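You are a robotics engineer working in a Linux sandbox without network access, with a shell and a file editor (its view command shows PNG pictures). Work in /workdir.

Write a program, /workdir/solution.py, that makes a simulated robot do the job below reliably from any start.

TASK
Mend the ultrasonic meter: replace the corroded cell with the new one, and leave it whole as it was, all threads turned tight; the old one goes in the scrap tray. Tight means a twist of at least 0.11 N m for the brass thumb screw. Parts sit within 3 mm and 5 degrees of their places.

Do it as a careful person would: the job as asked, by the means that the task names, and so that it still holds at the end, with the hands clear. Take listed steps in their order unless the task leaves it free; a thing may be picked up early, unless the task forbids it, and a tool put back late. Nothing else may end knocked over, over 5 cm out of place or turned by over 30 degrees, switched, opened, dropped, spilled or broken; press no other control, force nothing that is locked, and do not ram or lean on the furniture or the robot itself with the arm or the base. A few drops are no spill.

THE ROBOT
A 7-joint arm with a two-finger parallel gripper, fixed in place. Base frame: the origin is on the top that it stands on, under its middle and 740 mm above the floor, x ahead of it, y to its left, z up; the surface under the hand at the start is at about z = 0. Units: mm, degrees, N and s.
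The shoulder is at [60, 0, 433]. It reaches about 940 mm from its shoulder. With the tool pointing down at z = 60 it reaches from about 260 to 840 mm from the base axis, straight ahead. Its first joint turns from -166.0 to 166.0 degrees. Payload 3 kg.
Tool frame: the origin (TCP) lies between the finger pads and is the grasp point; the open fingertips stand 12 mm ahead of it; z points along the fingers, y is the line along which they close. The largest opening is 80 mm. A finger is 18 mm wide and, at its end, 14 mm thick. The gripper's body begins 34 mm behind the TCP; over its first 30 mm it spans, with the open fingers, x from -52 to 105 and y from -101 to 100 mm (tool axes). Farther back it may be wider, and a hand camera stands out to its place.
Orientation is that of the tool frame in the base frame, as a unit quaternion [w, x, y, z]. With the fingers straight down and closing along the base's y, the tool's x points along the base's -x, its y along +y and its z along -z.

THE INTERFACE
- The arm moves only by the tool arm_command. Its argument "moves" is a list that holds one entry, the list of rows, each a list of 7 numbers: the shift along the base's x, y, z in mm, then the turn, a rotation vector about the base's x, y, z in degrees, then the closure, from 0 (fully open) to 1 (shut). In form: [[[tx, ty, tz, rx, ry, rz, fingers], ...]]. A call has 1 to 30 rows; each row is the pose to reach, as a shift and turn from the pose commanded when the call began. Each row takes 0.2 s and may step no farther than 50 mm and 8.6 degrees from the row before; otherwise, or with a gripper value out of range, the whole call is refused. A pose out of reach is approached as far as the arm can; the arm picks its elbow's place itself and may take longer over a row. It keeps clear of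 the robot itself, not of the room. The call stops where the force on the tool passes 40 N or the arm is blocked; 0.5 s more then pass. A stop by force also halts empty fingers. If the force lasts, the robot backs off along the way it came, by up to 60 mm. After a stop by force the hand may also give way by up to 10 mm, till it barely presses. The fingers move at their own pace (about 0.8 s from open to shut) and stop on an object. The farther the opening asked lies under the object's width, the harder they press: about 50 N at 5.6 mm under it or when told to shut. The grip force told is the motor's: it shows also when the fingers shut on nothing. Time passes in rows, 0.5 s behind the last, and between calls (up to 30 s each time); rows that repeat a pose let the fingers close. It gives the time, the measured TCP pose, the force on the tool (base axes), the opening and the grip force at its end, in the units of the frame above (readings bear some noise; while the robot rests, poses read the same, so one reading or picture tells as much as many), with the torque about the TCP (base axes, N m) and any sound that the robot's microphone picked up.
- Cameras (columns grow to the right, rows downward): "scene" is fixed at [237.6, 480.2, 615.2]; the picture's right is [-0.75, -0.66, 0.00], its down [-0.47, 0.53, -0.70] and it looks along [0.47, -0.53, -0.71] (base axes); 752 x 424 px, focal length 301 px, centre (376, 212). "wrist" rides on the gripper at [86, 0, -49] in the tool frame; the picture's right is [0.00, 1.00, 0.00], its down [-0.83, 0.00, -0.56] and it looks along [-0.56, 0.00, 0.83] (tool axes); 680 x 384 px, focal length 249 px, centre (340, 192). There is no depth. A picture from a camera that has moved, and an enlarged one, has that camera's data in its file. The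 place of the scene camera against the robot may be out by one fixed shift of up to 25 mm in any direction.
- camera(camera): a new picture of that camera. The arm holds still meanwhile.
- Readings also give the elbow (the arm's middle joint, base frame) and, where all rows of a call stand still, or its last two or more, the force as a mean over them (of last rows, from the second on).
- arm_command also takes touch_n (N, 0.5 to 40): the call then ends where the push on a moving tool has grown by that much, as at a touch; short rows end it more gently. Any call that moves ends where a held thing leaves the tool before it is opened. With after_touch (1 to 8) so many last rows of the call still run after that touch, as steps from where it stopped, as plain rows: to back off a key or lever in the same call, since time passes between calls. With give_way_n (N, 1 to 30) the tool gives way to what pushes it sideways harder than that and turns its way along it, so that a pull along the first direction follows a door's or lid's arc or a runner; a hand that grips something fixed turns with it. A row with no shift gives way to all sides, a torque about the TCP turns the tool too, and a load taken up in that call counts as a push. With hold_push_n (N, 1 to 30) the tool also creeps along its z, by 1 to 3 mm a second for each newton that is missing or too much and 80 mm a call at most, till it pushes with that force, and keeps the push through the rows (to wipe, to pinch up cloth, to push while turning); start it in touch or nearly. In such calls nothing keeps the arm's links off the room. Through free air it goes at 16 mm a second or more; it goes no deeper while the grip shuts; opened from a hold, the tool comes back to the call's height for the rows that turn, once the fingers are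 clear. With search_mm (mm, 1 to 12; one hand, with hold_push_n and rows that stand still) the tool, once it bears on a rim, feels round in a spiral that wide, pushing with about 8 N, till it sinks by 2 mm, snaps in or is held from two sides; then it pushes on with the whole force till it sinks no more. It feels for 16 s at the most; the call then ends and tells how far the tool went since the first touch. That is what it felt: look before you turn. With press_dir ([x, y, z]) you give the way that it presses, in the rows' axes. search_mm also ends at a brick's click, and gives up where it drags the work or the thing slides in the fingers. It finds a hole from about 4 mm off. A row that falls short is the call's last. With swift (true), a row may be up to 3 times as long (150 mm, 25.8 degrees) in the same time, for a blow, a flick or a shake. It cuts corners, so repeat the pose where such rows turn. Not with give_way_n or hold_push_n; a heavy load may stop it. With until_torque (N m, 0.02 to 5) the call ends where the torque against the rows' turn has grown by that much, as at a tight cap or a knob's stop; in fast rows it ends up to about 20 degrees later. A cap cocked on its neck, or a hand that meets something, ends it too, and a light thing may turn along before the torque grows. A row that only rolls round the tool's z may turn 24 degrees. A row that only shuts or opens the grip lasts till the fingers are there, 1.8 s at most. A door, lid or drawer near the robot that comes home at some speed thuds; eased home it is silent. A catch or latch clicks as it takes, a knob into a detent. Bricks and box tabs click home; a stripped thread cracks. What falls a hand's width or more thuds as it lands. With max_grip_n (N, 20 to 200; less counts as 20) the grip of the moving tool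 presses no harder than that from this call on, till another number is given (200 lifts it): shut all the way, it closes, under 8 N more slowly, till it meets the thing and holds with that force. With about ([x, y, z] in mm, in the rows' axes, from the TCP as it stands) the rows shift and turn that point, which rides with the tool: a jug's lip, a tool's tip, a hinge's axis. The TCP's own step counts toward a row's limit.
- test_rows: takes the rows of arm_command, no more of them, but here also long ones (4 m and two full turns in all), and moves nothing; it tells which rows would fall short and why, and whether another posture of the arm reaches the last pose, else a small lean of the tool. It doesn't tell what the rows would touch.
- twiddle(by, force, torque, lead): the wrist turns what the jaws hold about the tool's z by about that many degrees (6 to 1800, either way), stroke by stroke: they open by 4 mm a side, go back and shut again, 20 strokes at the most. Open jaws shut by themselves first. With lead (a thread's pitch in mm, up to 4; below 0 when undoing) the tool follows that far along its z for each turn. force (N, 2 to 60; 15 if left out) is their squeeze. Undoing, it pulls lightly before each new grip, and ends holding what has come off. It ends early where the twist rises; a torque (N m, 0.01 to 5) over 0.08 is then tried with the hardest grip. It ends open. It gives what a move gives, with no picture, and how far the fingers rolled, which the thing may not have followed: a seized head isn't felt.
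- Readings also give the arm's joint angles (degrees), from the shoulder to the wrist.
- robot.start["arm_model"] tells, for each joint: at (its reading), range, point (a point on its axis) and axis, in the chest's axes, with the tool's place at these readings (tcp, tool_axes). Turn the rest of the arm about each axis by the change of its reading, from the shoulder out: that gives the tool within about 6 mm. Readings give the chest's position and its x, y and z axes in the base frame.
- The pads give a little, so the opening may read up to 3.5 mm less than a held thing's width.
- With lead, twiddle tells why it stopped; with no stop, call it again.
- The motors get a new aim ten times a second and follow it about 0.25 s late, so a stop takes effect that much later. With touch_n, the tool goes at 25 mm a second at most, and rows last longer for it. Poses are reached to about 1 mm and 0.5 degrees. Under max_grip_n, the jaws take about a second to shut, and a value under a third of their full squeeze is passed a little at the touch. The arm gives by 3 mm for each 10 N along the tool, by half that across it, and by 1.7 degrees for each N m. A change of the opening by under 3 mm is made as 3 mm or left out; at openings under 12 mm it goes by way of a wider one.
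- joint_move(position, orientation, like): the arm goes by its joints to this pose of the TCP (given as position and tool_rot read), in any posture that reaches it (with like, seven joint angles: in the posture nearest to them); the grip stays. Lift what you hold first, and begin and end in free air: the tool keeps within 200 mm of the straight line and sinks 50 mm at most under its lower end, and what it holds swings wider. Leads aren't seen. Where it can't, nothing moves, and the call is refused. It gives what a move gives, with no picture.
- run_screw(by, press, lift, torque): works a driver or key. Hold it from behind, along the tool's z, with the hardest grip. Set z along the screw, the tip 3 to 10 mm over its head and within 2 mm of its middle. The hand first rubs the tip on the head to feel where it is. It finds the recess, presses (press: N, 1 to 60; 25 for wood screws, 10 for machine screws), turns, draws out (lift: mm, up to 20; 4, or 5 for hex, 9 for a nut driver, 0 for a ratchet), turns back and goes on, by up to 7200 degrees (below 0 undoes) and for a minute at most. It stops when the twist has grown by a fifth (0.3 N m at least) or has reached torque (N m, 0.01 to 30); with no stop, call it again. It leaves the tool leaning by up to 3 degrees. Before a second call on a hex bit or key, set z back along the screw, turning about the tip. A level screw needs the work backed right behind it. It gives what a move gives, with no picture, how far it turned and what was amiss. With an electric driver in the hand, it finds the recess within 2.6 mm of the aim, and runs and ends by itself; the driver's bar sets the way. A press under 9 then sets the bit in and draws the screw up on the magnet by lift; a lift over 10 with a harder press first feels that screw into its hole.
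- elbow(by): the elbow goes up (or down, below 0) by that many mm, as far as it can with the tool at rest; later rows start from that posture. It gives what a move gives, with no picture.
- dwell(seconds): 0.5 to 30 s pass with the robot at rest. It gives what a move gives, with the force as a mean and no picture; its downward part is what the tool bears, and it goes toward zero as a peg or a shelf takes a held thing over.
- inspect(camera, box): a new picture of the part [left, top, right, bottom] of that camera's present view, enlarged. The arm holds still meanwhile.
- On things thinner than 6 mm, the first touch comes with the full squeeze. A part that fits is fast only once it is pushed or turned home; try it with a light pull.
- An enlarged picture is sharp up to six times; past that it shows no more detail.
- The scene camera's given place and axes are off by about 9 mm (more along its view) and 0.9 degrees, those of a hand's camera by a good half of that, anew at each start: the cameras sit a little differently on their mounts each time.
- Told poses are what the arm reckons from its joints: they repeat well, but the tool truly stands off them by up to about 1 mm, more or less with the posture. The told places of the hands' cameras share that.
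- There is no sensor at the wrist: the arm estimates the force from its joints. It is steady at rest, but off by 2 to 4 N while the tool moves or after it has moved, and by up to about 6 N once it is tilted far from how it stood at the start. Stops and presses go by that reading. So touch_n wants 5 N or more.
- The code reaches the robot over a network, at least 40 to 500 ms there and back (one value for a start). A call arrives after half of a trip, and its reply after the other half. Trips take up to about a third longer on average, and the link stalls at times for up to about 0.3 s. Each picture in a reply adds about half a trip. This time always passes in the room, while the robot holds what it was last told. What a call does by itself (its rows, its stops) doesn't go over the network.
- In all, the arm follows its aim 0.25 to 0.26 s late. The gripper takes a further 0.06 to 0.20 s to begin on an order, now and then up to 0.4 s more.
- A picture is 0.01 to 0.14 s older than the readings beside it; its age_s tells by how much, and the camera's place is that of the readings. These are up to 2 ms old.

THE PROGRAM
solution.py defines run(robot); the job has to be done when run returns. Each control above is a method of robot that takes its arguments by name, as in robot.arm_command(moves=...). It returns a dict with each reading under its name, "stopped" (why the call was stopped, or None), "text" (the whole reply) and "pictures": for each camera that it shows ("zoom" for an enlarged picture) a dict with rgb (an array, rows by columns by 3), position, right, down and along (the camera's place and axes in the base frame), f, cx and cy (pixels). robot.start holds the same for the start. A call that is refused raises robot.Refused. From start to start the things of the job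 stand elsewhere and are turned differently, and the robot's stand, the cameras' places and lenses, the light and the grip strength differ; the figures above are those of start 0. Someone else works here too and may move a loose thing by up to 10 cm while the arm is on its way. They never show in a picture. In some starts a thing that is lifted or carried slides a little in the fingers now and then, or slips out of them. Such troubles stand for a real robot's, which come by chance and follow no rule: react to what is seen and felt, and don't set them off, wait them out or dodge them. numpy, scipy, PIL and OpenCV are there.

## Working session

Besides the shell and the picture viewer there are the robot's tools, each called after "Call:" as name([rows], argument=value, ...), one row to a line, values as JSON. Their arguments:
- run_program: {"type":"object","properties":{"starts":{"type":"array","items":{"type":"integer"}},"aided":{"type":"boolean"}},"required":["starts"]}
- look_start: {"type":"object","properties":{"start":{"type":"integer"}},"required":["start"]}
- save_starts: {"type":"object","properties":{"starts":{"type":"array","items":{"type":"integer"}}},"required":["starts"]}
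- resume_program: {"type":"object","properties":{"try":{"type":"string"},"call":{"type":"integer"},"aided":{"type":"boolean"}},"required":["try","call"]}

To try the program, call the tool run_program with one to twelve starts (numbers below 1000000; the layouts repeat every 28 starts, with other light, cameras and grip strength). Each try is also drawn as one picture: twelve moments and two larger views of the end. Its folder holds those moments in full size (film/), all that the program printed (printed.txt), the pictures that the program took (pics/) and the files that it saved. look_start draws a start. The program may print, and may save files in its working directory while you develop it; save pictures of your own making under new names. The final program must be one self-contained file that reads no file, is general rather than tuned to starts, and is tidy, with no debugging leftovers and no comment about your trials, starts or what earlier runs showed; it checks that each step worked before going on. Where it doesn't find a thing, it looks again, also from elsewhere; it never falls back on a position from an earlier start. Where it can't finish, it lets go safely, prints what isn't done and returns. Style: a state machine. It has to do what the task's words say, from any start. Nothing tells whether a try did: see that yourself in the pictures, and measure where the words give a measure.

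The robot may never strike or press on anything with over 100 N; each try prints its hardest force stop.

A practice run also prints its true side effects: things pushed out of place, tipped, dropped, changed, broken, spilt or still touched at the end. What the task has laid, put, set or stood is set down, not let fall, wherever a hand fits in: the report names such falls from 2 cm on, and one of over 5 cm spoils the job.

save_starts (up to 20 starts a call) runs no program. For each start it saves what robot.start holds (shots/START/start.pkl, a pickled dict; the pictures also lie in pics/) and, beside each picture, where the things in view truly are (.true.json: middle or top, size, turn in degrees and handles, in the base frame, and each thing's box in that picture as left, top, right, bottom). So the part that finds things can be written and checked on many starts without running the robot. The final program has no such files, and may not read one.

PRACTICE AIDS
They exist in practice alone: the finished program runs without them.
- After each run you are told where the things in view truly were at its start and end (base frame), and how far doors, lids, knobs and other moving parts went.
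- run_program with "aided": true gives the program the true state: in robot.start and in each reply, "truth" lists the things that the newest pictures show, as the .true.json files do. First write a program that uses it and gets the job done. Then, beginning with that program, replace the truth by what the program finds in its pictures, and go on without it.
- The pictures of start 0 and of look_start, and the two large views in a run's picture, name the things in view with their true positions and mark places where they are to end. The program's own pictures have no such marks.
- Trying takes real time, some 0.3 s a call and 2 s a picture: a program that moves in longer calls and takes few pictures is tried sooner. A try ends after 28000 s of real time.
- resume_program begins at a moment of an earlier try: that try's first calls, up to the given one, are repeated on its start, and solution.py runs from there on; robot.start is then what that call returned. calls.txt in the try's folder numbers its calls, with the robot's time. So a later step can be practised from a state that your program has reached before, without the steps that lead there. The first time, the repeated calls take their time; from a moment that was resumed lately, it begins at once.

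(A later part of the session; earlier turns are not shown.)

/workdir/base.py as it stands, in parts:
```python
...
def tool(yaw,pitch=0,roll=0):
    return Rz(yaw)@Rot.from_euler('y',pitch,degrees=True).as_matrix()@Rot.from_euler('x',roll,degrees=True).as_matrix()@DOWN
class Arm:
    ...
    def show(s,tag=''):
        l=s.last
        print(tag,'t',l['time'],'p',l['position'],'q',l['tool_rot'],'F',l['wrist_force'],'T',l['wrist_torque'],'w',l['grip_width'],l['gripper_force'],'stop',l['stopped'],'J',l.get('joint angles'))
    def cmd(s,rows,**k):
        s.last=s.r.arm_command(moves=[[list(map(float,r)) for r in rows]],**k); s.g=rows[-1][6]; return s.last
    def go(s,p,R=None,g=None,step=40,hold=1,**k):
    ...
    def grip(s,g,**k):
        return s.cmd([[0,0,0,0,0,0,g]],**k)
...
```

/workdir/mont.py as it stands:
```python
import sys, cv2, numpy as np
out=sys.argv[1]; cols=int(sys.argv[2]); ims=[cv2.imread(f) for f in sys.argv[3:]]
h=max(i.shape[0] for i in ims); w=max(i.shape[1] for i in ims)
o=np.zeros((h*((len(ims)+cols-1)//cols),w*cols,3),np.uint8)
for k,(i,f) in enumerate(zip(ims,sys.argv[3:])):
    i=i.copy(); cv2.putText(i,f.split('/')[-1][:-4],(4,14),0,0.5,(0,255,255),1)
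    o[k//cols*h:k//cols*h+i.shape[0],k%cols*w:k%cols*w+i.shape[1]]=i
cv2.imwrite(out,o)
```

```bash
cd /workdir; P=runs/005_start0/pics; ls $P; python3 mont.py pics/m.png 2 $P/*zoom.png; cat runs/005_start0/calls.txt
```

```text
000_scene.json
000_scene.png
000_wrist.json
000_wrist.png
001_zoom.json
001_zoom.png
002_zoom.json
002_zoom.png
003_zoom.json
003_zoom.png
004_zoom.json
004_zoom.png
010_zoom.json
010_zoom.png
012_zoom.json
012_zoom.png
015_zoom.json
015_zoom.png
018_zoom.json
018_zoom.png
1 0.1 s inspect
2 0.4 s inspect
3 0.7 s inspect
4 1.0 s inspect
5 2.4 s arm_command
6 5.3 s arm_command
7 7.0 s arm_command
8 8.1 s arm_command
9 8.3 s inspect
10 9.9 s arm_command
11 10.1 s inspect
12 35.1 s twiddle
13 35.3 s inspect
14 94.7 s twiddle
15 94.9 s inspect
```

View /workdir/pics/m.png

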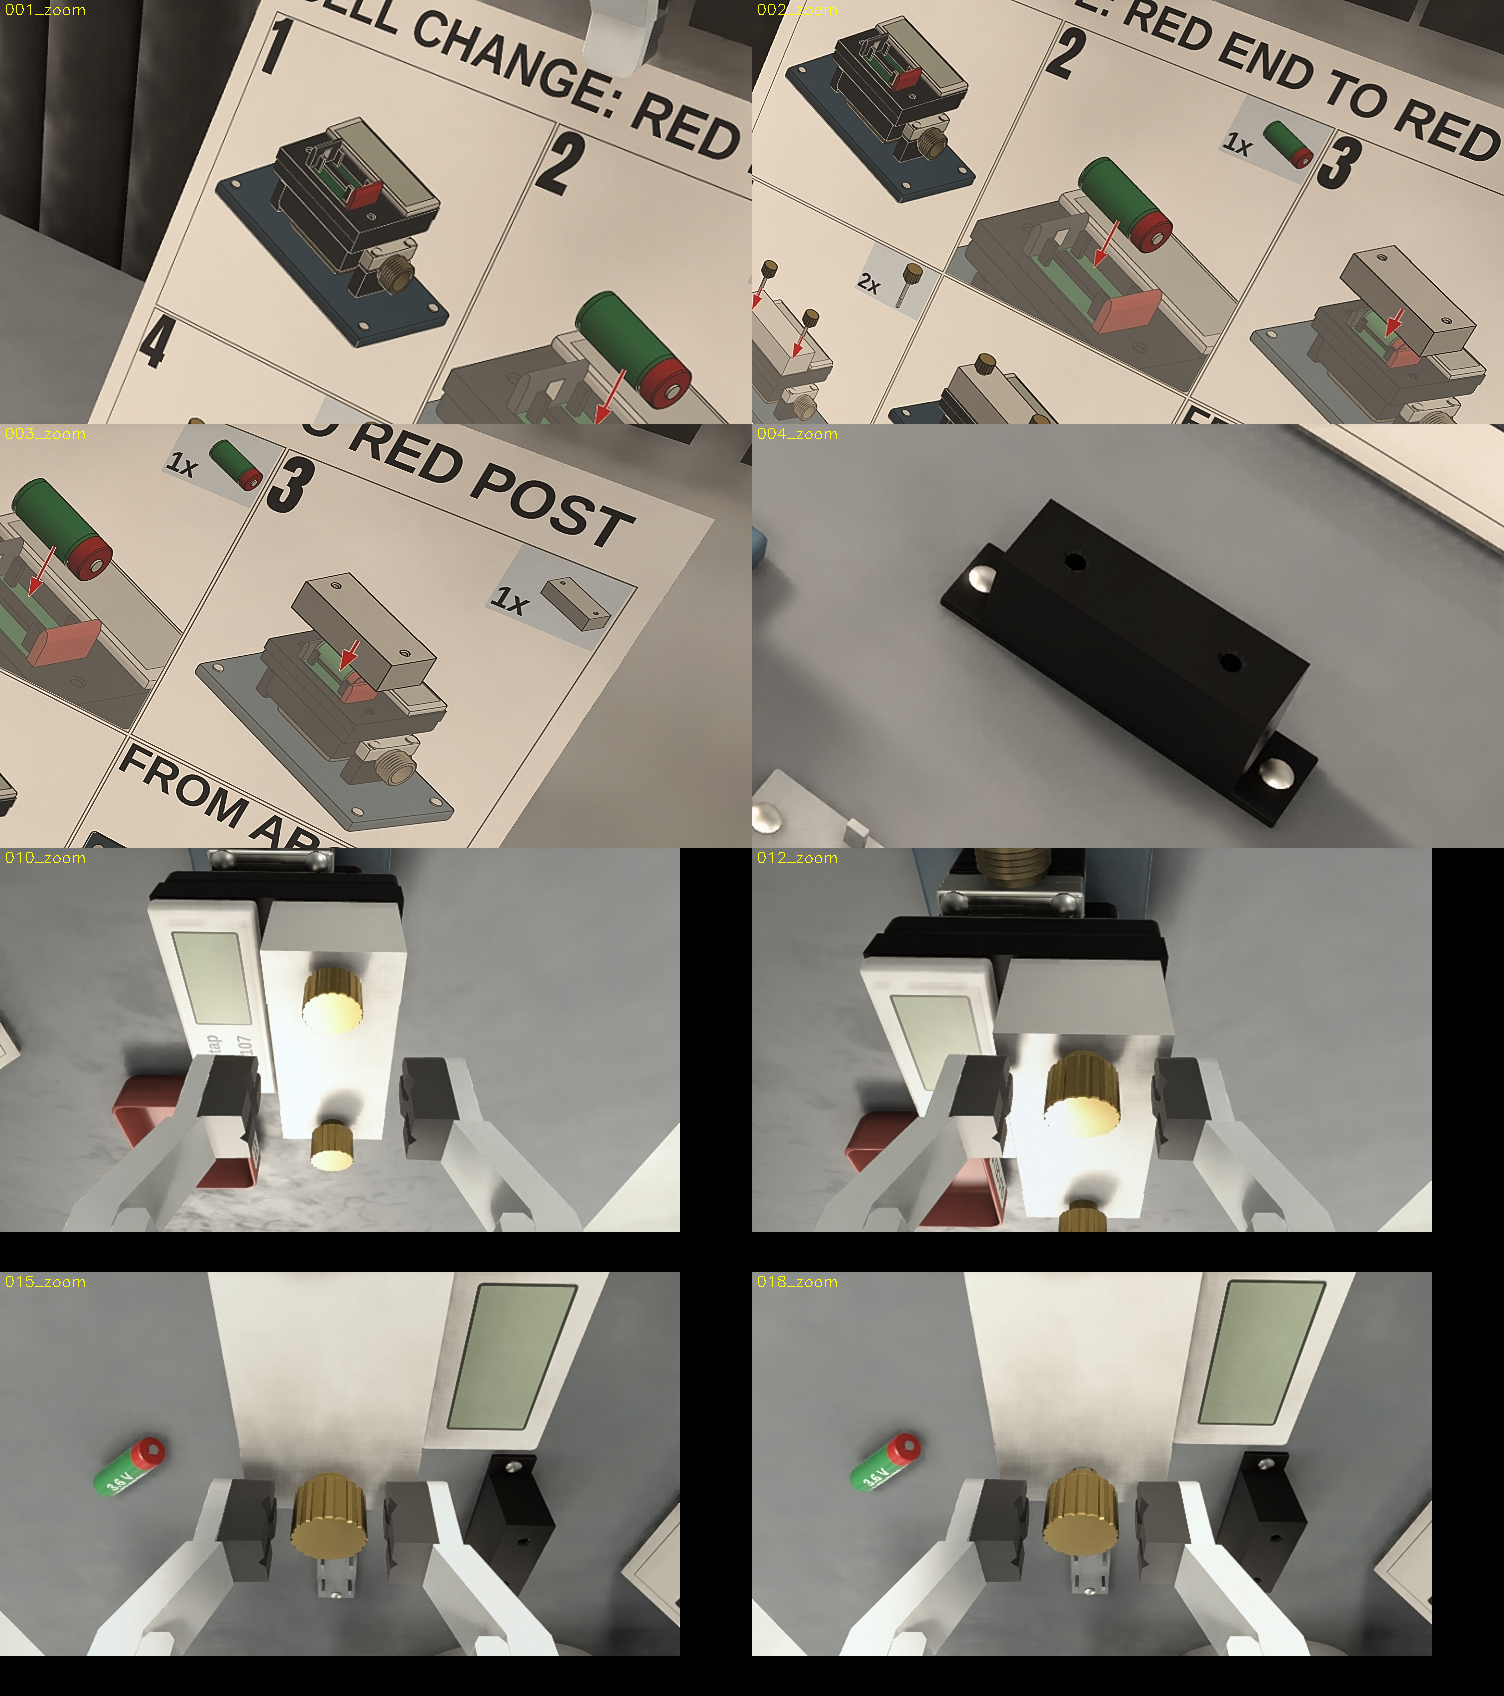

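```bash
cd /workdir; cat > ex1.py <<'E'
def tr(d,names=('screw','cover','cell')):
    for t in d.get('truth',[]):
        if any(n in t['name'] for n in names): print('   ',t['name'],t.get('centre'),t['yaw'],t.get('tilt'),t.get('size'))
def run(robot):
    print(robot.start.keys())
    robot.start.update(robot.dwell(seconds=0.5))
    a=Arm(robot)
    for i in range(6):
        r=robot.twiddle(by=-540,force=30,lead=-0.75); a.last=r; a.show(); print(r['text'].split('chest axes')[1].split('\n',1)[1])
        r=robot.inspect(camera='wrist',box=[240,150,440,384]); tr(r,('screw',))
        if a.last['gripper_force']>3: break
E
cat base.py ex1.py > solution.py
```

```text
(no output)
```

Call:
resume_program(try="runs/005_start0", call=15, aided=true)

```text
start 0: the program ran to its end; ended at 207 s after 7 calls; force stops 0; side effects: sv screw is still touched; picture: runs/006_start0/film.png
truly, at the start (base frame, mm): white battery cover middle [540.0, 192.0, 92.0], turned 180.0 degrees; new cell middle [378.0, 320.0, 9.0], turned -49.0 degrees; brass thumb screw middle [584.0, 192.0, 97.0], turned -180.0 degrees; brass thumb screw middle [496.0, 192.0, 97.0], turned -180.0 degrees; scrap tray top [770.0, 70.0, 4.0], turned 0.0 degrees; leaflet middle [461.0, -140.0, 133.0], turned 178.0 degrees
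truly, at the end (base frame, mm): white battery cover middle [540.0, 192.0, 92.0], turned 180.0 degrees; new cell middle [378.0, 320.0, 9.0], turned -49.0 degrees; brass thumb screw middle [584.0, 192.0, 97.0], turned -180.0 degrees; brass thumb screw middle [496.0, 192.0, 106.0], turned 77.0 degrees; scrap tray top [770.0, 70.0, 4.0], turned 0.0 degrees; scrap tray middle [770.0, 70.0, 15.0], turned 180.0 degrees; leaflet middle [461.0, -140.0, 133.0], turned 178.0 degrees
dict_keys(['stopped', 'text', 'time', 'position', 'tool_rot', 'wrist_force', 'wrist_torque', 'grip_width', 'gripper_force', 'joint angles', 'elbow', 'chest position', 'chest axes', '1.64 times; it has an f, cx and cy of its own', 'truth', 'pictures', 'arm_model'])
 t 141.9 p [494.8, 192.4, 124.7] q [-0.003, 1.0, 0.003, 0.004] F [-0.3, -0.2, -0.8] T [0.22, 0.13, -0.07] w 27.8 0.0 stop None J [-17.6, 32.6, 33.9, 136.4, -49.9, 22.8, -120.9]
fingers rolled: -540.0
strokes: 4
    brass thumb screw [584.0, 192.0, 97.0] -180.0 0 [18.0, 18.0, 48.0]
    brass thumb screw [496.0, 192.0, 100.0] -2.0 0 [18.0, 18.0, 48.0]
 t 187.7 p [495.2, 192.4, 126.1] q [-0.005, 1.0, 0.005, 0.003] F [-0.7, -0.2, -0.2] T [0.1, -0.03, -0.19] w 27.8 0.1 stop None J [-18.1, 32.6, 34.4, 136.5, -49.7, 22.8, -121.5]
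fingers rolled: -540.0
strokes: 4
    brass thumb screw [584.0, 192.0, 97.0] -180.0 0 [18.0, 18.0, 48.0]
    brass thumb screw [496.0, 192.0, 101.0] 177.0 0 [18.0, 18.0, 48.0]
 t 206.5 p [495.1, 191.8, 131.8] q [-0.003, 0.762, 0.648, 0.006] F [-0.6, -1.2, -1.9] T [0.19, 0.01, -0.09] w 16.6 29.3 stop it has come off its thread and is still held J [-31.6, 38.6, 47.1, 135.3, -61.4, 30.5, -194.9]
fingers rolled: -260.0
strokes: 2
stopped: it has come off its thread and is still held
    brass thumb screw [584.0, 192.0, 97.0] -180.0 0 [18.0, 18.0, 48.0]
    brass thumb screw [496.0, 192.0, 106.0] 77.0 1 [18.0, 18.0, 48.0]
```

```bash
cd /workdir; cat > ex1.py <<'E'
def tr(d,names=('screw','cover','cell')):
    for t in d.get('truth',[]):
        if any(n in t['name'] for n in names): print('   ',t['name'],t.get('centre'),t['yaw'],t.get('tilt'),t.get('size'))
def run(robot):
    robot.start.update(robot.dwell(seconds=0.5))
    a=Arm(robot); a.g=1
    a.go(a.p+[0,0,-8],step=2,touch_n=5); a.show('touch')
    a.grip(0.55); a.show()
    a.go(a.p+[0,0,40]); 
    a.go([584,192,170],tool(90)); a.show()
    r=robot.camera(camera='wrist'); tr(r)
    a.go([584,192,170],tool(90)); a.show()
    a.go([584,192,120],step=10); a.show()
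    for i in range(3):
        r=robot.twiddle(by=-1800,force=30,lead=-0.7); a.last=r; a.show(); print(r['text'].split('chest axes')[1].split('\n',1)[1])
        if a.last['gripper_force']>3: break
    r=robot.camera(camera='wrist'); tr(r)
    a.g=1
    a.go(a.p+[0,0,-8],step=2,touch_n=5); a.show('touch')
    a.grip(0.55); a.show()
    a.go(a.p+[0,0,40]); 
    a.go([540,192,170],tool(90)); a.show()
    a.go([540,192,170],tool(0),g=0.2); a.show()
    r=robot.inspect(camera='wrist',box=[200,100,480,384]); tr(r)
    a.go([540,192,104],tool(0),step=10,touch_n=8); a.show()
    r=robot.inspect(camera='wrist',box=[200,100,480,384]); tr(r)
E
cat base.py ex1.py > solution.py
```

```text
(no output)
```

Call:
resume_program(try="runs/006_start0", call=22, aided=true)

```text
start 0: the program ran to its end; ended at 418 s after 20 calls; force stops 0; side effects: none; picture: runs/007_start0/film.png
truly, at the start (base frame, mm): white battery cover middle [540.0, 192.0, 92.0], turned 180.0 degrees; new cell middle [378.0, 320.0, 9.0], turned -49.0 degrees; brass thumb screw middle [584.0, 192.0, 97.0], turned -180.0 degrees; brass thumb screw middle [496.0, 192.0, 97.0], turned -180.0 degrees; scrap tray top [770.0, 70.0, 4.0], turned 0.0 degrees; leaflet middle [461.0, -140.0, 133.0], turned 178.0 degrees
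truly, at the end (base frame, mm): white battery cover middle [540.0, 192.0, 92.0], turned -180.0 degrees; new cell middle [378.0, 320.0, 9.0], turned -49.0 degrees; brass thumb screw middle [584.0, 192.0, 101.0], turned -23.0 degrees; brass thumb screw middle [496.0, 192.0, 101.0], turned 74.0 degrees; scrap tray top [770.0, 70.0, 4.0], turned 0.0 degrees; scrap tray middle [770.0, 70.0, 15.0], turned 180.0 degrees; leaflet middle [461.0, -140.0, 133.0], turned 178.0 degrees
 T [0.05, -0.12, -0.16] w 27.8 0.1 stop None J [-26.4, 46.8, 43.9, 119.3, -56.3, 37.4, -193.6]
fingers rolled: -880.0
strokes: 6
 t 357.4 p [583.4, 192.8, 125.4] q [-0.004, 0.815, 0.58, 0.004] F [0.2, -1.0, -0.8] T [0.12, 0.04, -0.27] w 27.8 0.0 stop None J [-27.2, 46.8, 44.6, 119.4, -56.0, 37.4, -194.6]
fingers rolled: -900.0
strokes: 6
 t 401.2 p [582.8, 192.0, 130.9] q [-0.008, 0.813, 0.582, 0.006] F [-0.3, -0.2, -1.0] T [0.06, -0.13, -0.18] w 16.6 25.8 stop it has come off its thread and is still held J [-28.4, 46.4, 45.6, 120.0, -55.2, 37.5, -195.6]
fingers rolled: -540.0
strokes: 4
stopped: it has come off its thread and is still held
    white battery cover [540.0, 192.0, 92.0] -180.0 0 [111.0, 45.0, 28.0]
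    new cell [378.0, 320.0, 9.0] -49.0 0 [50.0, 18.0, 18.0]
    brass thumb screw [584.0, 193.0, 106.0] -21.0 1 [18.0, 18.0, 48.0]
    brass thumb screw [496.0, 192.0, 101.0] 74.0 0 [18.0, 18.0, 48.0]
touch t 403.3 p [583.1, 191.8, 126.1] q [-0.008, 0.813, 0.582, 0.006] F [-0.5, -2.1, -0.6] T [0.31, -0.09, -0.26] w 16.6 49.6 stop stopped in row 5: the force on the tool changed by as much as was asked; the commanded pose now lies on the row's line, as far along as the tool got J [-27.9, 47.0, 45.0, 119.7, -55.7, 37.2, -195.4]
 t 404.6 p [583.1, 191.9, 126.1] q [-0.008, 0.813, 0.582, 0.006] F [-0.5, -1.9, -0.8] T [0.28, -0.08, -0.25] w 36.5 0.1 stop None J [-27.9, 47.0, 45.0, 119.6, -55.7, 37.2, -195.4]
 t 410.8 p [540.6, 192.4, 170.6] q [0.002, -0.705, 0.709, -0.001] F [-0.1, -0.3, -0.2] T [0.17, -0.03, -0.02] w 36.5 0.1 stop None J [-4.2, 24.7, 23.5, 132.7, -22.5, 25.8, -51.9]
 t 414.1 p [539.6, 191.9, 169.9] q [0.0, -0.004, 1.0, 0.0] F [-0.1, -1.2, -0.6] T [0.18, -0.06, -0.05] w 64.6 0.0 stop None J [14.3, 22.6, 6.7, 133.4, -6.2, 24.3, 25.8]
    white battery cover [540.0, 192.0, 92.0] -180.0 0 [111.0, 45.0, 28.0]
    new cell [378.0, 320.0, 9.0] -49.0 0 [50.0, 18.0, 18.0]
    brass thumb screw [584.0, 192.0, 101.0] -23.0 0 [18.0, 18.0, 48.0]
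    brass thumb screw [496.0, 192.0, 101.0] 74.0 0 [18.0, 18.0, 48.0]
 t 418.0 p [539.7, 191.7, 103.7] q [-0.001, 0.0, 1.0, 0.0] F [-0.2, -1.2, -0.4] T [0.16, -0.11, 0.05] w 64.6 0.0 stop None J [16.2, 32.7, 4.4, 130.6, -8.1, 17.0, 27.6]
    white battery cover [540.0, 192.0, 92.0] -180.0 0 [111.0, 45.0, 28.0]
    new cell [378.0, 320.0, 9.0] -49.0 0 [50.0, 18.0, 18.0]
    brass thumb screw [584.0, 192.0, 101.0] -23.0 0 [18.0, 18.0, 48.0]
    brass thumb screw [496.0, 192.0, 101.0] 74.0 0 [18.0, 18.0, 48.0]
```

```bash
cd /workdir; cat runs/006_start0/calls.txt | tail -8; ls runs
```

```text
15 94.9 s inspect
16 96.2 s dwell
17 141.9 s twiddle
18 142.1 s inspect
19 187.7 s twiddle
20 187.9 s inspect
21 206.5 s twiddle
22 206.7 s inspect
002_start1
004_start0
005_start0
006_start0
007_start0
```

```bash
cd /workdir; cat > ex1.py <<'E'
def tr(d,names=('screw','cover','cell')):
    for t in d.get('truth',[]):
        if any(n in t['name'] for n in names): print('   ',t['name'],t.get('centre'),t['yaw'],t.get('tilt'),t.get('size'))
def run(robot):
    robot.start.update(robot.dwell(seconds=0.5))
    a=Arm(robot); a.g=0.2
    a.grip(1,max_grip_n=40); a.show()
    r=robot.inspect(camera='wrist',box=[140,100,540,384]); tr(r)
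    a.go(a.p+[0,0,45],step=5); a.show()
    r=robot.inspect(camera='scene',box=[330,190,430,290]); tr(r)
    a.go([540,320,149],step=20); a.show()
    r=robot.inspect(camera='scene',box=[330,210,420,290]); tr(r)
    a.go([540,320,40],step=20); a.show()
    a.go([540,320,20],step=4,touch_n=6); a.show()
    a.grip(0.2); a.show()
    r=robot.inspect(camera='wrist',box=[140,100,540,384]); tr(r)
    a.go([540,320,200]); a.show()
    a.go([540,192,200]); a.show()
    r=robot.camera(camera='wrist'); tr(r)
    r=robot.inspect(camera='wrist',box=[260,100,420,260]); tr(r)
    a.go([570,192,150],tool(0,34)); a.show()
    r=robot.inspect(camera='wrist',box=[200,60,480,300]); tr(r)
    a.go([540,192,150],tool(90,0)); a.show()
    r=robot.inspect(camera='wrist',box=[200,100,480,300]); tr(r)
E
cat base.py ex1.py > solution.py; tail -1 runs/007_start0/calls.txt
```

```text
42 418.2 s inspect
```

Call:
resume_program(try="runs/007_start0", call=42, aided=true)

```text
start 0: the program ran to its end; ended at 442 s after 19 calls; force stops 0; side effects: none; picture: runs/008_start0/film.png
truly, at the start (base frame, mm): white battery cover middle [540.0, 192.0, 92.0], turned 180.0 degrees; new cell middle [378.0, 320.0, 9.0], turned -49.0 degrees; brass thumb screw middle [584.0, 192.0, 97.0], turned -180.0 degrees; brass thumb screw middle [496.0, 192.0, 97.0], turned -180.0 degrees; scrap tray top [770.0, 70.0, 4.0], turned 0.0 degrees; leaflet middle [461.0, -140.0, 133.0], turned 178.0 degrees
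truly, at the end (base frame, mm): white battery cover middle [541.0, 320.0, 14.0], turned 180.0 degrees; new cell middle [378.0, 320.0, 9.0], turned -49.0 degrees; brass thumb screw middle [586.0, 320.0, 24.0], turned -23.0 degrees; brass thumb screw middle [498.0, 320.0, 24.0], turned 74.0 degrees; corroded cell middle [540.0, 192.0, 91.0], turned 180.0 degrees; scrap tray middle [770.0, 70.0, 15.0], turned 180.0 degrees; leaflet middle [461.0, -140.0, 133.0], turned 178.0 degrees
 18.3, 39.9]
 t 432.0 p [539.8, 319.9, 31.4] q [-0.001, 0.001, 1.0, 0.0] F [-0.2, -1.9, -0.8] T [0.26, -0.15, 0.02] w 64.0 0.0 stop None J [28.9, 49.0, 3.8, 113.0, -8.8, 18.3, 39.9]
    white battery cover [541.0, 320.0, 14.0] 180.0 0 [111.0, 45.0, 28.0]
    new cell [378.0, 320.0, 9.0] -49.0 0 [50.0, 18.0, 18.0]
    brass thumb screw [586.0, 320.0, 24.0] -23.0 2 [18.0, 18.0, 48.0]
    brass thumb screw [498.0, 320.0, 24.0] 74.0 0 [18.0, 18.0, 48.0]
 t 434.2 p [540.3, 320.0, 200.5] q [-0.001, 0.001, 1.0, 0.001] F [-0.1, 0.2, -0.6] T [-0.05, -0.08, -0.15] w 64.0 0.0 stop None J [26.2, 25.6, 7.3, 121.3, -5.5, 33.5, 37.5]
 t 435.9 p [539.9, 192.0, 199.5] q [-0.001, 0.001, 1.0, 0.001] F [-0.2, -1.4, -0.6] T [0.17, -0.05, -0.03] w 64.0 0.0 stop None J [16.0, 18.2, 5.5, 133.9, -3.3, 28.0, 24.2]
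    white battery cover [541.0, 320.0, 14.0] 180.0 0 [111.0, 45.0, 28.0]
    new cell [378.0, 320.0, 9.0] -49.0 0 [50.0, 18.0, 18.0]
    brass thumb screw [586.0, 320.0, 24.0] -23.0 2 [18.0, 18.0, 48.0]
    brass thumb screw [498.0, 320.0, 24.0] 74.0 0 [18.0, 18.0, 48.0]
    corroded cell [540.0, 192.0, 91.0] 180.0 0 [50.0, 18.0, 18.0]
    white battery cover [541.0, 320.0, 14.0] 180.0 0 [111.0, 45.0, 28.0]
    new cell [378.0, 320.0, 9.0] -49.0 0 [50.0, 18.0, 18.0]
    brass thumb screw [586.0, 320.0, 24.0] -23.0 2 [18.0, 18.0, 48.0]
    brass thumb screw [498.0, 320.0, 24.0] 74.0 0 [18.0, 18.0, 48.0]
    corroded cell [540.0, 192.0, 91.0] 180.0 0 [50.0, 18.0, 18.0]
 t 438.4 p [569.7, 191.9, 150.6] q [-0.292, -0.001, 0.957, 0.0] F [0.1, -2.0, -1.0] T [0.23, -0.07, -0.21] w 64.0 0.0 stop None J [10.2, 42.1, 8.2, 98.7, 4.6, 72.0, 15.1]
    white battery cover [541.0, 320.0, 14.0] 180.0 0 [111.0, 45.0, 28.0]
    new cell [378.0, 320.0, 9.0] -49.0 0 [50.0, 18.0, 18.0]
    brass thumb screw [586.0, 320.0, 24.0] -23.0 2 [18.0, 18.0, 48.0]
    brass thumb screw [498.0, 320.0, 24.0] 74.0 0 [18.0, 18.0, 48.0]
    corroded cell [540.0, 192.0, 91.0] 180.0 0 [50.0, 18.0, 18.0]
 t 442.0 p [540.7, 192.0, 149.8] q [-0.002, -0.706, 0.708, 0.001] F [0.8, -0.7, -0.3] T [0.15, 0.05, -0.19] w 64.0 0.2 stop None J [-0.3, 27.4, 19.4, 131.8, -22.2, 24.0, -52.4]
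    white battery cover [541.0, 320.0, 14.0] 180.0 0 [111.0, 45.0, 28.0]
    new cell [378.0, 320.0, 9.0] -49.0 0 [50.0, 18.0, 18.0]
    brass thumb screw [586.0, 320.0, 24.0] -23.0 2 [18.0, 18.0, 48.0]
    brass thumb screw [498.0, 320.0, 24.0] 74.0 0 [18.0, 18.0, 48.0]
    corroded cell [540.0, 192.0, 91.0] 180.0 0 [50.0, 18.0, 18.0]
```

```bash
cd /workdir; head -c 2500 runs/008_start0/printed.txt | grep -v "^    "; P=runs/008_start0/pics; ls $P/*.png; python3 mont.py pics/m.png 2 $(ls $P/*.png | tail -8)
```

```text
 t 421.0 p [539.7, 191.7, 103.8] q [-0.001, 0.0, 1.0, 0.0] F [-0.3, -0.9, -0.2] T [0.15, -0.09, 0.05] w 44.2 38.7 stop None J [16.2, 32.7, 4.4, 130.6, -8.0, 17.1, 27.6]
 t 424.2 p [539.8, 191.9, 148.8] q [-0.001, 0.0, 1.0, 0.0] F [-0.1, -1.0, -2.0] T [0.17, -0.04, -0.13] w 44.2 37.3 stop None J [15.1, 25.8, 5.8, 132.7, -6.7, 21.9, 26.6]
 t 426.8 p [540.3, 320.4, 148.7] q [-0.001, 0.001, 1.0, 0.001] F [-0.5, -1.2, -2.2] T [0.09, -0.16, 0.02] w 44.2 37.7 stop None J [26.7, 32.2, 6.5, 120.1, -7.3, 28.0, 38.8]
 t 429.3 p [540.3, 319.9, 40.4] q [0.0, 0.001, 1.0, 0.0] F [-0.6, -0.3, -1.7] T [-0.02, -0.26, -0.13] w 44.2 37.6 stop None J [28.8, 47.7, 3.9, 113.8, -8.8, 18.8, 39.9]
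 t 430.9 p [539.8, 320.0, 31.5] q [-0.001, 0.001, 1.0, 0.0] F [-0.6, -2.4, 0.2] T [0.3, -0.09, 0.02] w 44.2 37.5 stop stopped in row 4: the force on the tool changed by as much as was asked; the commanded pose now lies on the row's line, as far along as the tool got J [28.9, 49.0, 3.8, 113.1, -8.8, 18.3, 39.9]
 t 432.0 p [539.8, 319.9, 31.4] q [-0.001, 0.001, 1.0, 0.0] F [-0.2, -1.9, -0.8] T [0.26, -0.15, 0.02] w 64.0 0.0 stop None J [28.9, 49.0, 3.8, 113.0, -8.8, 18.3, 39.9]
 t 434.2 p [540.3, 320.0, 200.5] q [-0.001, 0.001, 1.0, 0.001] F [-0.1, 0.2, -0.6] T [-0.05, -0.08, -0.15] w 64.0 0.0 stop None J [26.2, 25.6, 7.3, 121.3, -5.5, 33.5, 37.5]
 t 
runs/008_start0/pics/057_zoom.png
runs/008_start0/pics/060_zoom.png
runs/008_start0/pics/063_zoom.png
runs/008_start0/pics/065_zoom.png
runs/008_start0/pics/069_zoom.png
runs/008_start0/pics/072_wrist.png
runs/008_start0/pics/073_zoom.png
runs/008_start0/pics/075_zoom.png
runs/008_start0/pics/077_zoom.png
```

View /workdir/pics/m.png

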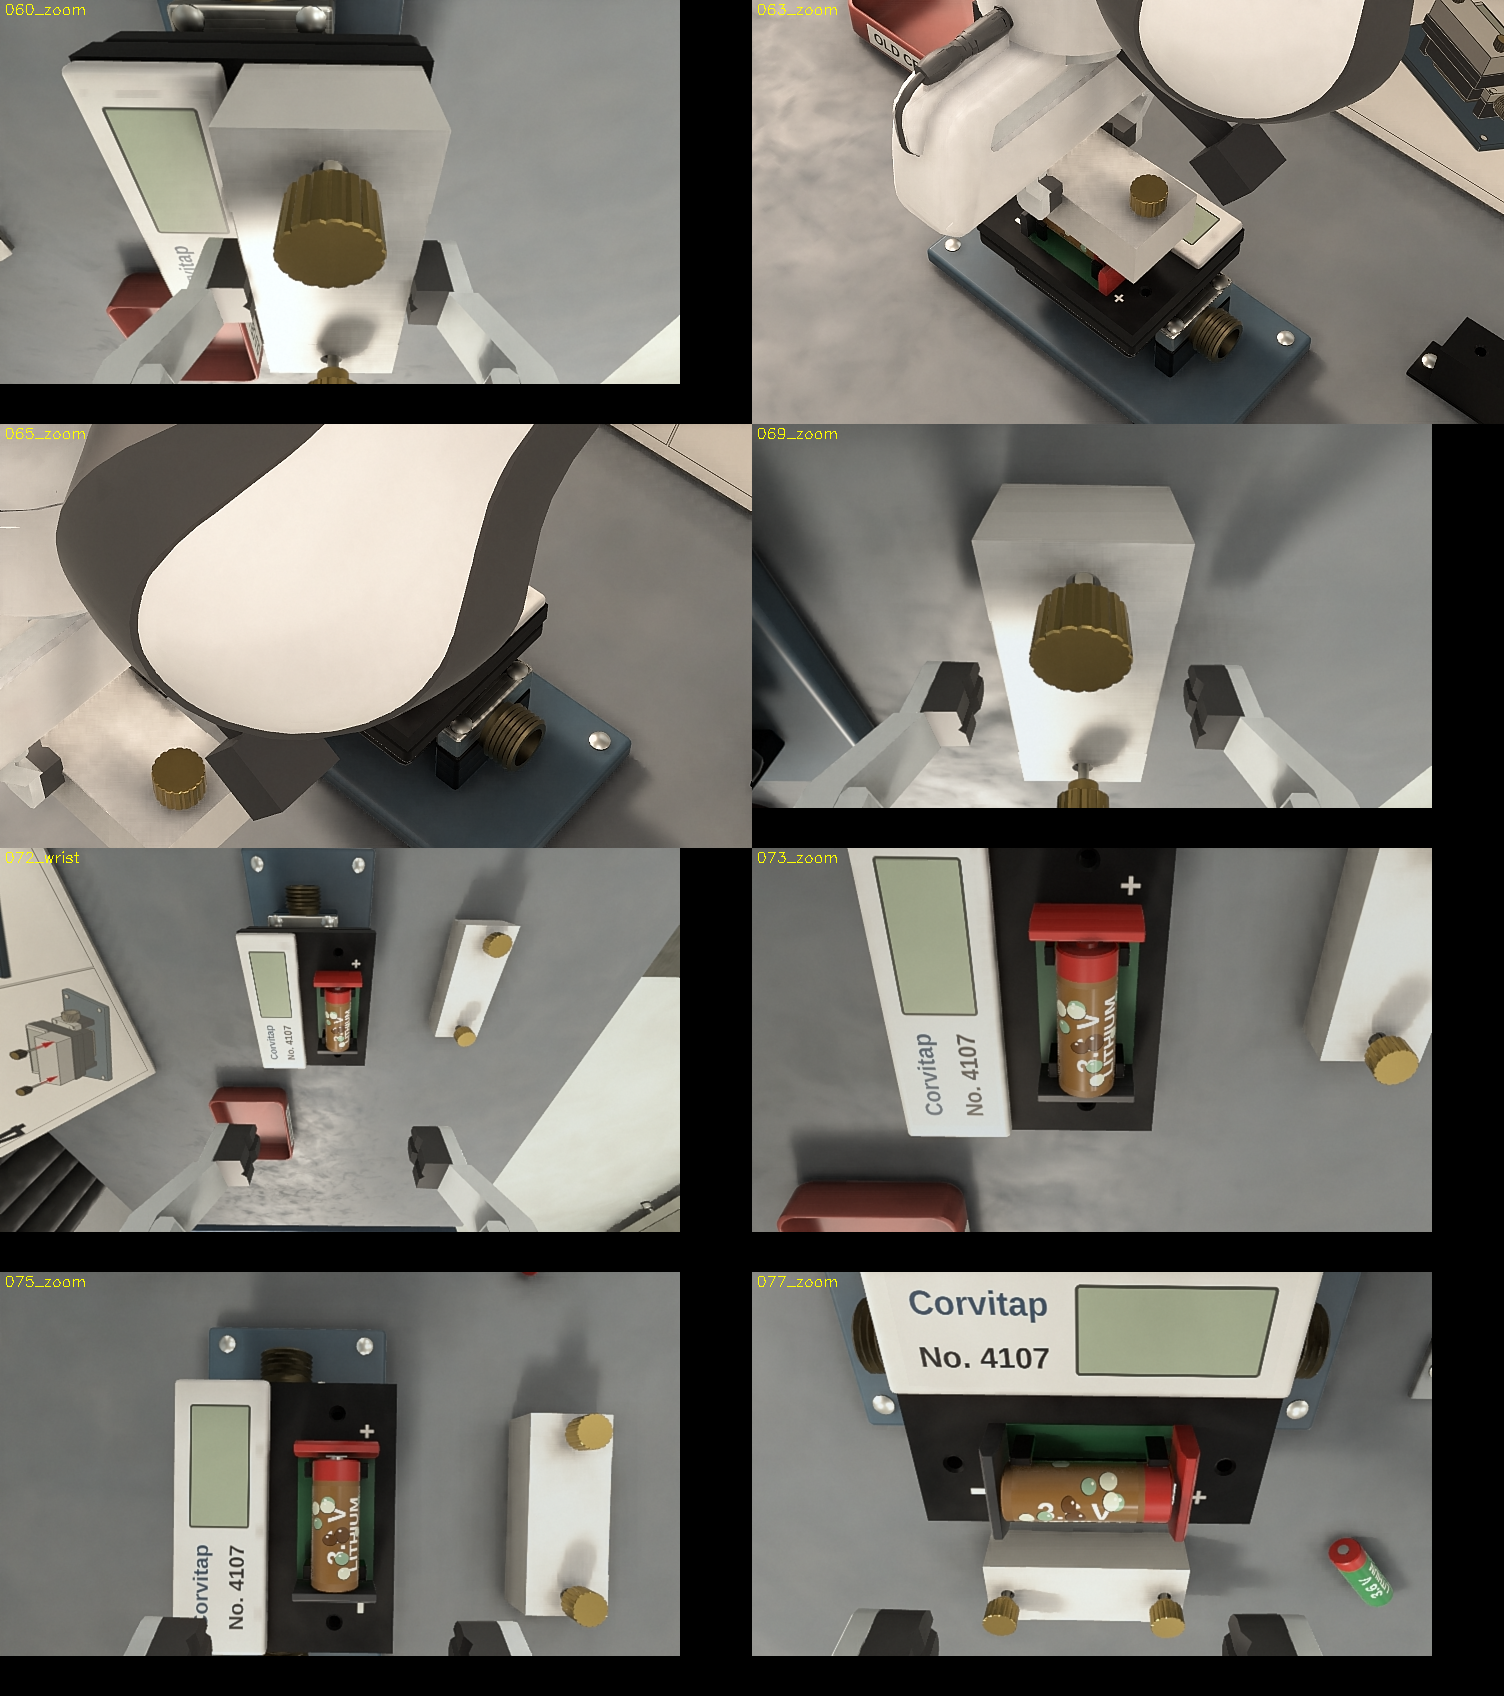

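```bash
cd /workdir
cat > ex1.py <<'E'
def tr(d,names=('screw','cover','cell')):
    for t in d.get('truth',[]):
        if any(n in t['name'] for n in names): print('   ',t['name'],t.get('centre'),t['yaw'],t.get('tilt'))
def run(robot):
    robot.start.update(robot.dwell(seconds=0.5))
    a=Arm(robot); a.g=0.2
    a.go([540,192,150],tool(0),g=0.68); a.go([540,192,150],tool(0)); a.show()
    a.go([540,192,110],tool(0),step=10); a.show()
    r=robot.inspect(camera='wrist',box=[240,150,440,384]); tr(r,('corr',))
    a.go([540,192,92],tool(0),step=2,touch_n=7); a.show()
    r=robot.inspect(camera='wrist',box=[240,150,440,384]); tr(r,('corr',))
    a.grip(1,max_grip_n=50); a.show()
    r=robot.inspect(camera='wrist',box=[240,150,440,384]); tr(r,('corr',))
    for i in range(6):
        a.cmd([[0,0,1,0,0,0,1],[0,0,2,0,0,0,1],[0,0,2,0,0,0,1]]); a.show()
    print(a.last['text'])
    a.go(a.p+[0,0,30]); a.show()
    r=robot.inspect(camera='wrist',box=[240,100,440,384]); tr(r,('corr',))
    a.go([770,70,140]); a.show()
    a.go([770,70,40],tool(0)); a.show()
    a.go([770,70,10],step=3,touch_n=6); a.show()
    r=robot.camera(camera='wrist'); tr(r,('corr',))
    a.grip(0.55); a.go(a.p+[0,0,130]); 
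    r=robot.camera(camera='wrist'); tr(r,('corr',))
    a.go([570,192,150],tool(0,34)); a.show()
    r=robot.inspect(camera='wrist',box=[260,90,420,220])
    a.go([540,192,130],tool(90,0)); a.show()
    r=robot.inspect(camera='wrist',box=[240,140,440,280])
E
cat base.py ex1.py > solution.py; tail -1 runs/008_start0/calls.txt
```

```text
61 442.2 s inspect
```

Call:
resume_program(try="runs/008_start0", call=61, aided=true)

```text
start 0: the program ran to its end; ended at 480 s after 28 calls; force stops 0; side effects: none; picture: runs/009_start0/film.png
truly, at the start (base frame, mm): white battery cover middle [540.0, 192.0, 92.0], turned 180.0 degrees; new cell middle [378.0, 320.0, 9.0], turned -49.0 degrees; brass thumb screw middle [584.0, 192.0, 97.0], turned -180.0 degrees; brass thumb screw middle [496.0, 192.0, 97.0], turned -180.0 degrees; scrap tray top [770.0, 70.0, 4.0], turned 0.0 degrees; leaflet middle [461.0, -140.0, 133.0], turned 178.0 degrees
truly, at the end (base frame, mm): white battery cover middle [541.0, 320.0, 14.0], turned 180.0 degrees; new cell middle [378.0, 320.0, 9.0], turned -49.0 degrees; brass thumb screw middle [585.0, 320.0, 24.0], turned -23.0 degrees; brass thumb screw middle [498.0, 320.0, 24.0], turned 74.0 degrees; scrap tray middle [771.0, 67.0, 15.0], turned -180.0 degrees; leaflet middle [461.0, -140.0, 133.0], turned 178.0 degrees
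.11, -0.15] w 16.6 49.5 stop None J [19.3, 34.0, 2.0, 130.1, -3.3, 16.0, 24.1]
 t 458.7 p [540.1, 192.3, 96.3] q [-0.002, 0.001, 1.0, 0.001] F [0.1, -0.2, -6.3] T [-0.02, -0.03, -0.19] w 16.6 50.0 stop None J [19.3, 33.8, 2.0, 130.2, -3.3, 16.2, 24.1]
 t 460.0 p [540.1, 192.3, 100.4] q [-0.002, 0.001, 1.0, 0.002] F [-1.3, -0.9, -1.8] T [0.11, -0.22, -0.18] w 16.6 50.3 stop None J [19.2, 33.2, 2.1, 130.4, -3.2, 16.6, 24.1]
 t 461.3 p [540.0, 192.0, 102.5] q [-0.002, 0.001, 1.0, 0.001] F [-0.8, -0.8, -1.7] T [0.13, -0.24, -0.21] w 16.6 49.6 stop None J [19.2, 32.8, 2.1, 130.5, -3.2, 16.8, 24.1]
 t 462.6 p [540.1, 192.1, 104.4] q [-0.002, 0.001, 1.0, 0.002] F [-0.4, -0.1, -1.4] T [0.08, -0.15, -0.17] w 16.6 50.2 stop None J [19.2, 32.5, 2.1, 130.6, -3.2, 17.0, 24.1]
time: 462.6
position: [540.1, 192.1, 104.4]
tool_rot: [-0.002, 0.001, 1.0, 0.002]
wrist_force: [-0.4, -0.1, -1.4]
wrist_torque: [0.08, -0.15, -0.17]
grip_width: 16.6
gripper_force: 50.2
joint angles: [19.2, 32.5, 2.1, 130.6, -3.2, 17.0, 24.1]
elbow: [284.9, 80.9, 655.0]
joints allow a turn about the tool's z of: [140.0, -270.0]
chest position: [0.1, -0.3, 432.9]
chest axes: [[1.0, 0.0, 0.0], [0.0, 1.0, 0.0], [0.0, 0.0, 1.0]]
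 t 463.7 p [539.8, 191.8, 134.4] q [-0.002, 0.001, 1.0, 0.002] F [-0.2, -2.2, -1.2] T [0.3, 0.04, -0.11] w 16.6 50.1 stop None J [18.8, 27.8, 2.5, 132.2, -2.8, 20.2, 23.8]
    corroded cell [540.0, 192.0, 133.0] 180.0 0
 t 466.3 p [770.3, 69.9, 140.5] q [0.0, 0.0, 1.0, 0.002] F [-0.8, -0.6, -0.8] T [0.06, -0.14, -0.15] w 16.6 50.2 stop None J [4.2, 51.5, 1.7, 84.3, -1.4, 44.2, 6.2]
 t 467.8 p [769.9, 70.6, 39.3] q [0.0, 0.0, 1.0, 0.002] F [0.8, 0.1, -1.3] T [0.03, 0.12, 0.03] w 16.6 49.9 stop None J [4.5, 64.6, 1.4, 76.7, -1.5, 38.7, 6.2]
 t 470.6 p [771.0, 69.6, 15.2] q [-0.001, 0.0, 1.0, 0.002] F [-0.9, -1.1, 0.0] T [0.21, 0.1, -0.18] w 16.6 49.7 stop stopped in row 11: the force on the tool changed by as much as was asked; the commanded pose now lies on the row's line, as far along as the tool got J [4.5, 68.4, 1.3, 73.4, -1.5, 38.3, 6.2]
    corroded cell [771.0, 69.0, 14.0] -180.0 0
    corroded cell [771.0, 63.0, 13.0] -180.0 19
 t 476.1 p [569.3, 191.4, 150.2] q [-0.291, 0.001, 0.957, 0.0] F [-0.6, -0.1, -0.5] T [0.03, -0.08, -0.07] w 35.5 0.1 stop None J [10.6, 42.0, 7.7, 98.9, 5.0, 71.9, 15.0]
 t 479.9 p [540.5, 191.9, 129.6] q [0.001, 0.708, -0.706, 0.002] F [-0.4, -0.5, -0.9] T [0.11, -0.02, -0.15] w 35.5 0.0 stop None J [1.3, 30.3, 17.3, 131.0, -24.8, 21.7, -50.5]
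```

```bash
cd /workdir; head -c 1700 runs/009_start0/printed.txt |cut -c1-150; P=runs/009_start0/pics; python3 mont.py pics/m.png 2 $(ls $P/*.png | tail -8)
```

```text
 t 448.1 p [540.1, 191.6, 150.0] q [0.001, -0.003, 1.0, -0.002] F [-0.2, 0.1, -1.0] T [0.08, 0.09, -0.1] w 25.3 0.0 stop None J [19.2, 25.4, 2.2, 132.
 t 450.1 p [539.7, 192.4, 109.2] q [0.001, 0.001, 1.0, -0.002] F [-0.7, 0.2, -1.3] T [0.04, 0.01, -0.02] w 25.3 0.0 stop None J [19.9, 31.7, 1.5, 131.
    corroded cell [540.0, 192.0, 91.0] 180.0 0
 t 453.1 p [540.1, 192.0, 92.4] q [-0.002, 0.001, 1.0, 0.001] F [0.1, 0.0, -1.5] T [0.01, 0.1, -0.03] w 25.3 0.1 stop None J [19.3, 34.4, 2.0, 129.9, 
    corroded cell [540.0, 192.0, 91.0] 180.0 0
 t 454.5 p [540.1, 192.1, 92.5] q [-0.002, 0.001, 1.0, 0.002] F [0.2, 0.5, -1.2] T [-0.01, 0.11, -0.02] w 16.6 50.0 stop None J [19.3, 34.4, 2.0, 129.
    corroded cell [540.0, 192.0, 91.0] 180.0 0
 t 456.1 p [540.1, 192.1, 92.5] q [-0.002, 0.001, 1.0, 0.001] F [1.5, 0.8, -6.8] T [-0.01, 0.09, -0.02] w 16.6 49.9 stop None J [19.3, 34.4, 1.9, 130.
 t 457.4 p [540.0, 192.2, 95.1] q [-0.002, 0.001, 1.0, 0.002] F [0.4, -0.7, -4.7] T [0.02, 0.11, -0.15] w 16.6 49.5 stop None J [19.3, 34.0, 2.0, 130.
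 t 458.7 p [540.1, 192.3, 96.3] q [-0.002, 0.001, 1.0, 0.001] F [0.1, -0.2, -6.3] T [-0.02, -0.03, -0.19] w 16.6 50.0 stop None J [19.3, 33.8, 2.0, 13
 t 460.0 p [540.1, 192.3, 100.4] q [-0.002, 0.001, 1.0, 0.002] F [-1.3, -0.9, -1.8] T [0.11, -0.22, -0.18] w 16.6 50.3 stop None J [19.2, 33.2, 2.1, 1
 t 461.3 p [540.0, 192.0, 102.5] q [-0.002, 0.001, 1.0, 0.001] F [-0.8, -0.8, -1.7] T [0.13, -0.24, -0.21] w 16.6 49.6 stop None J [19.2, 32.8, 2.1, 1
 t 462.6 p [540
```

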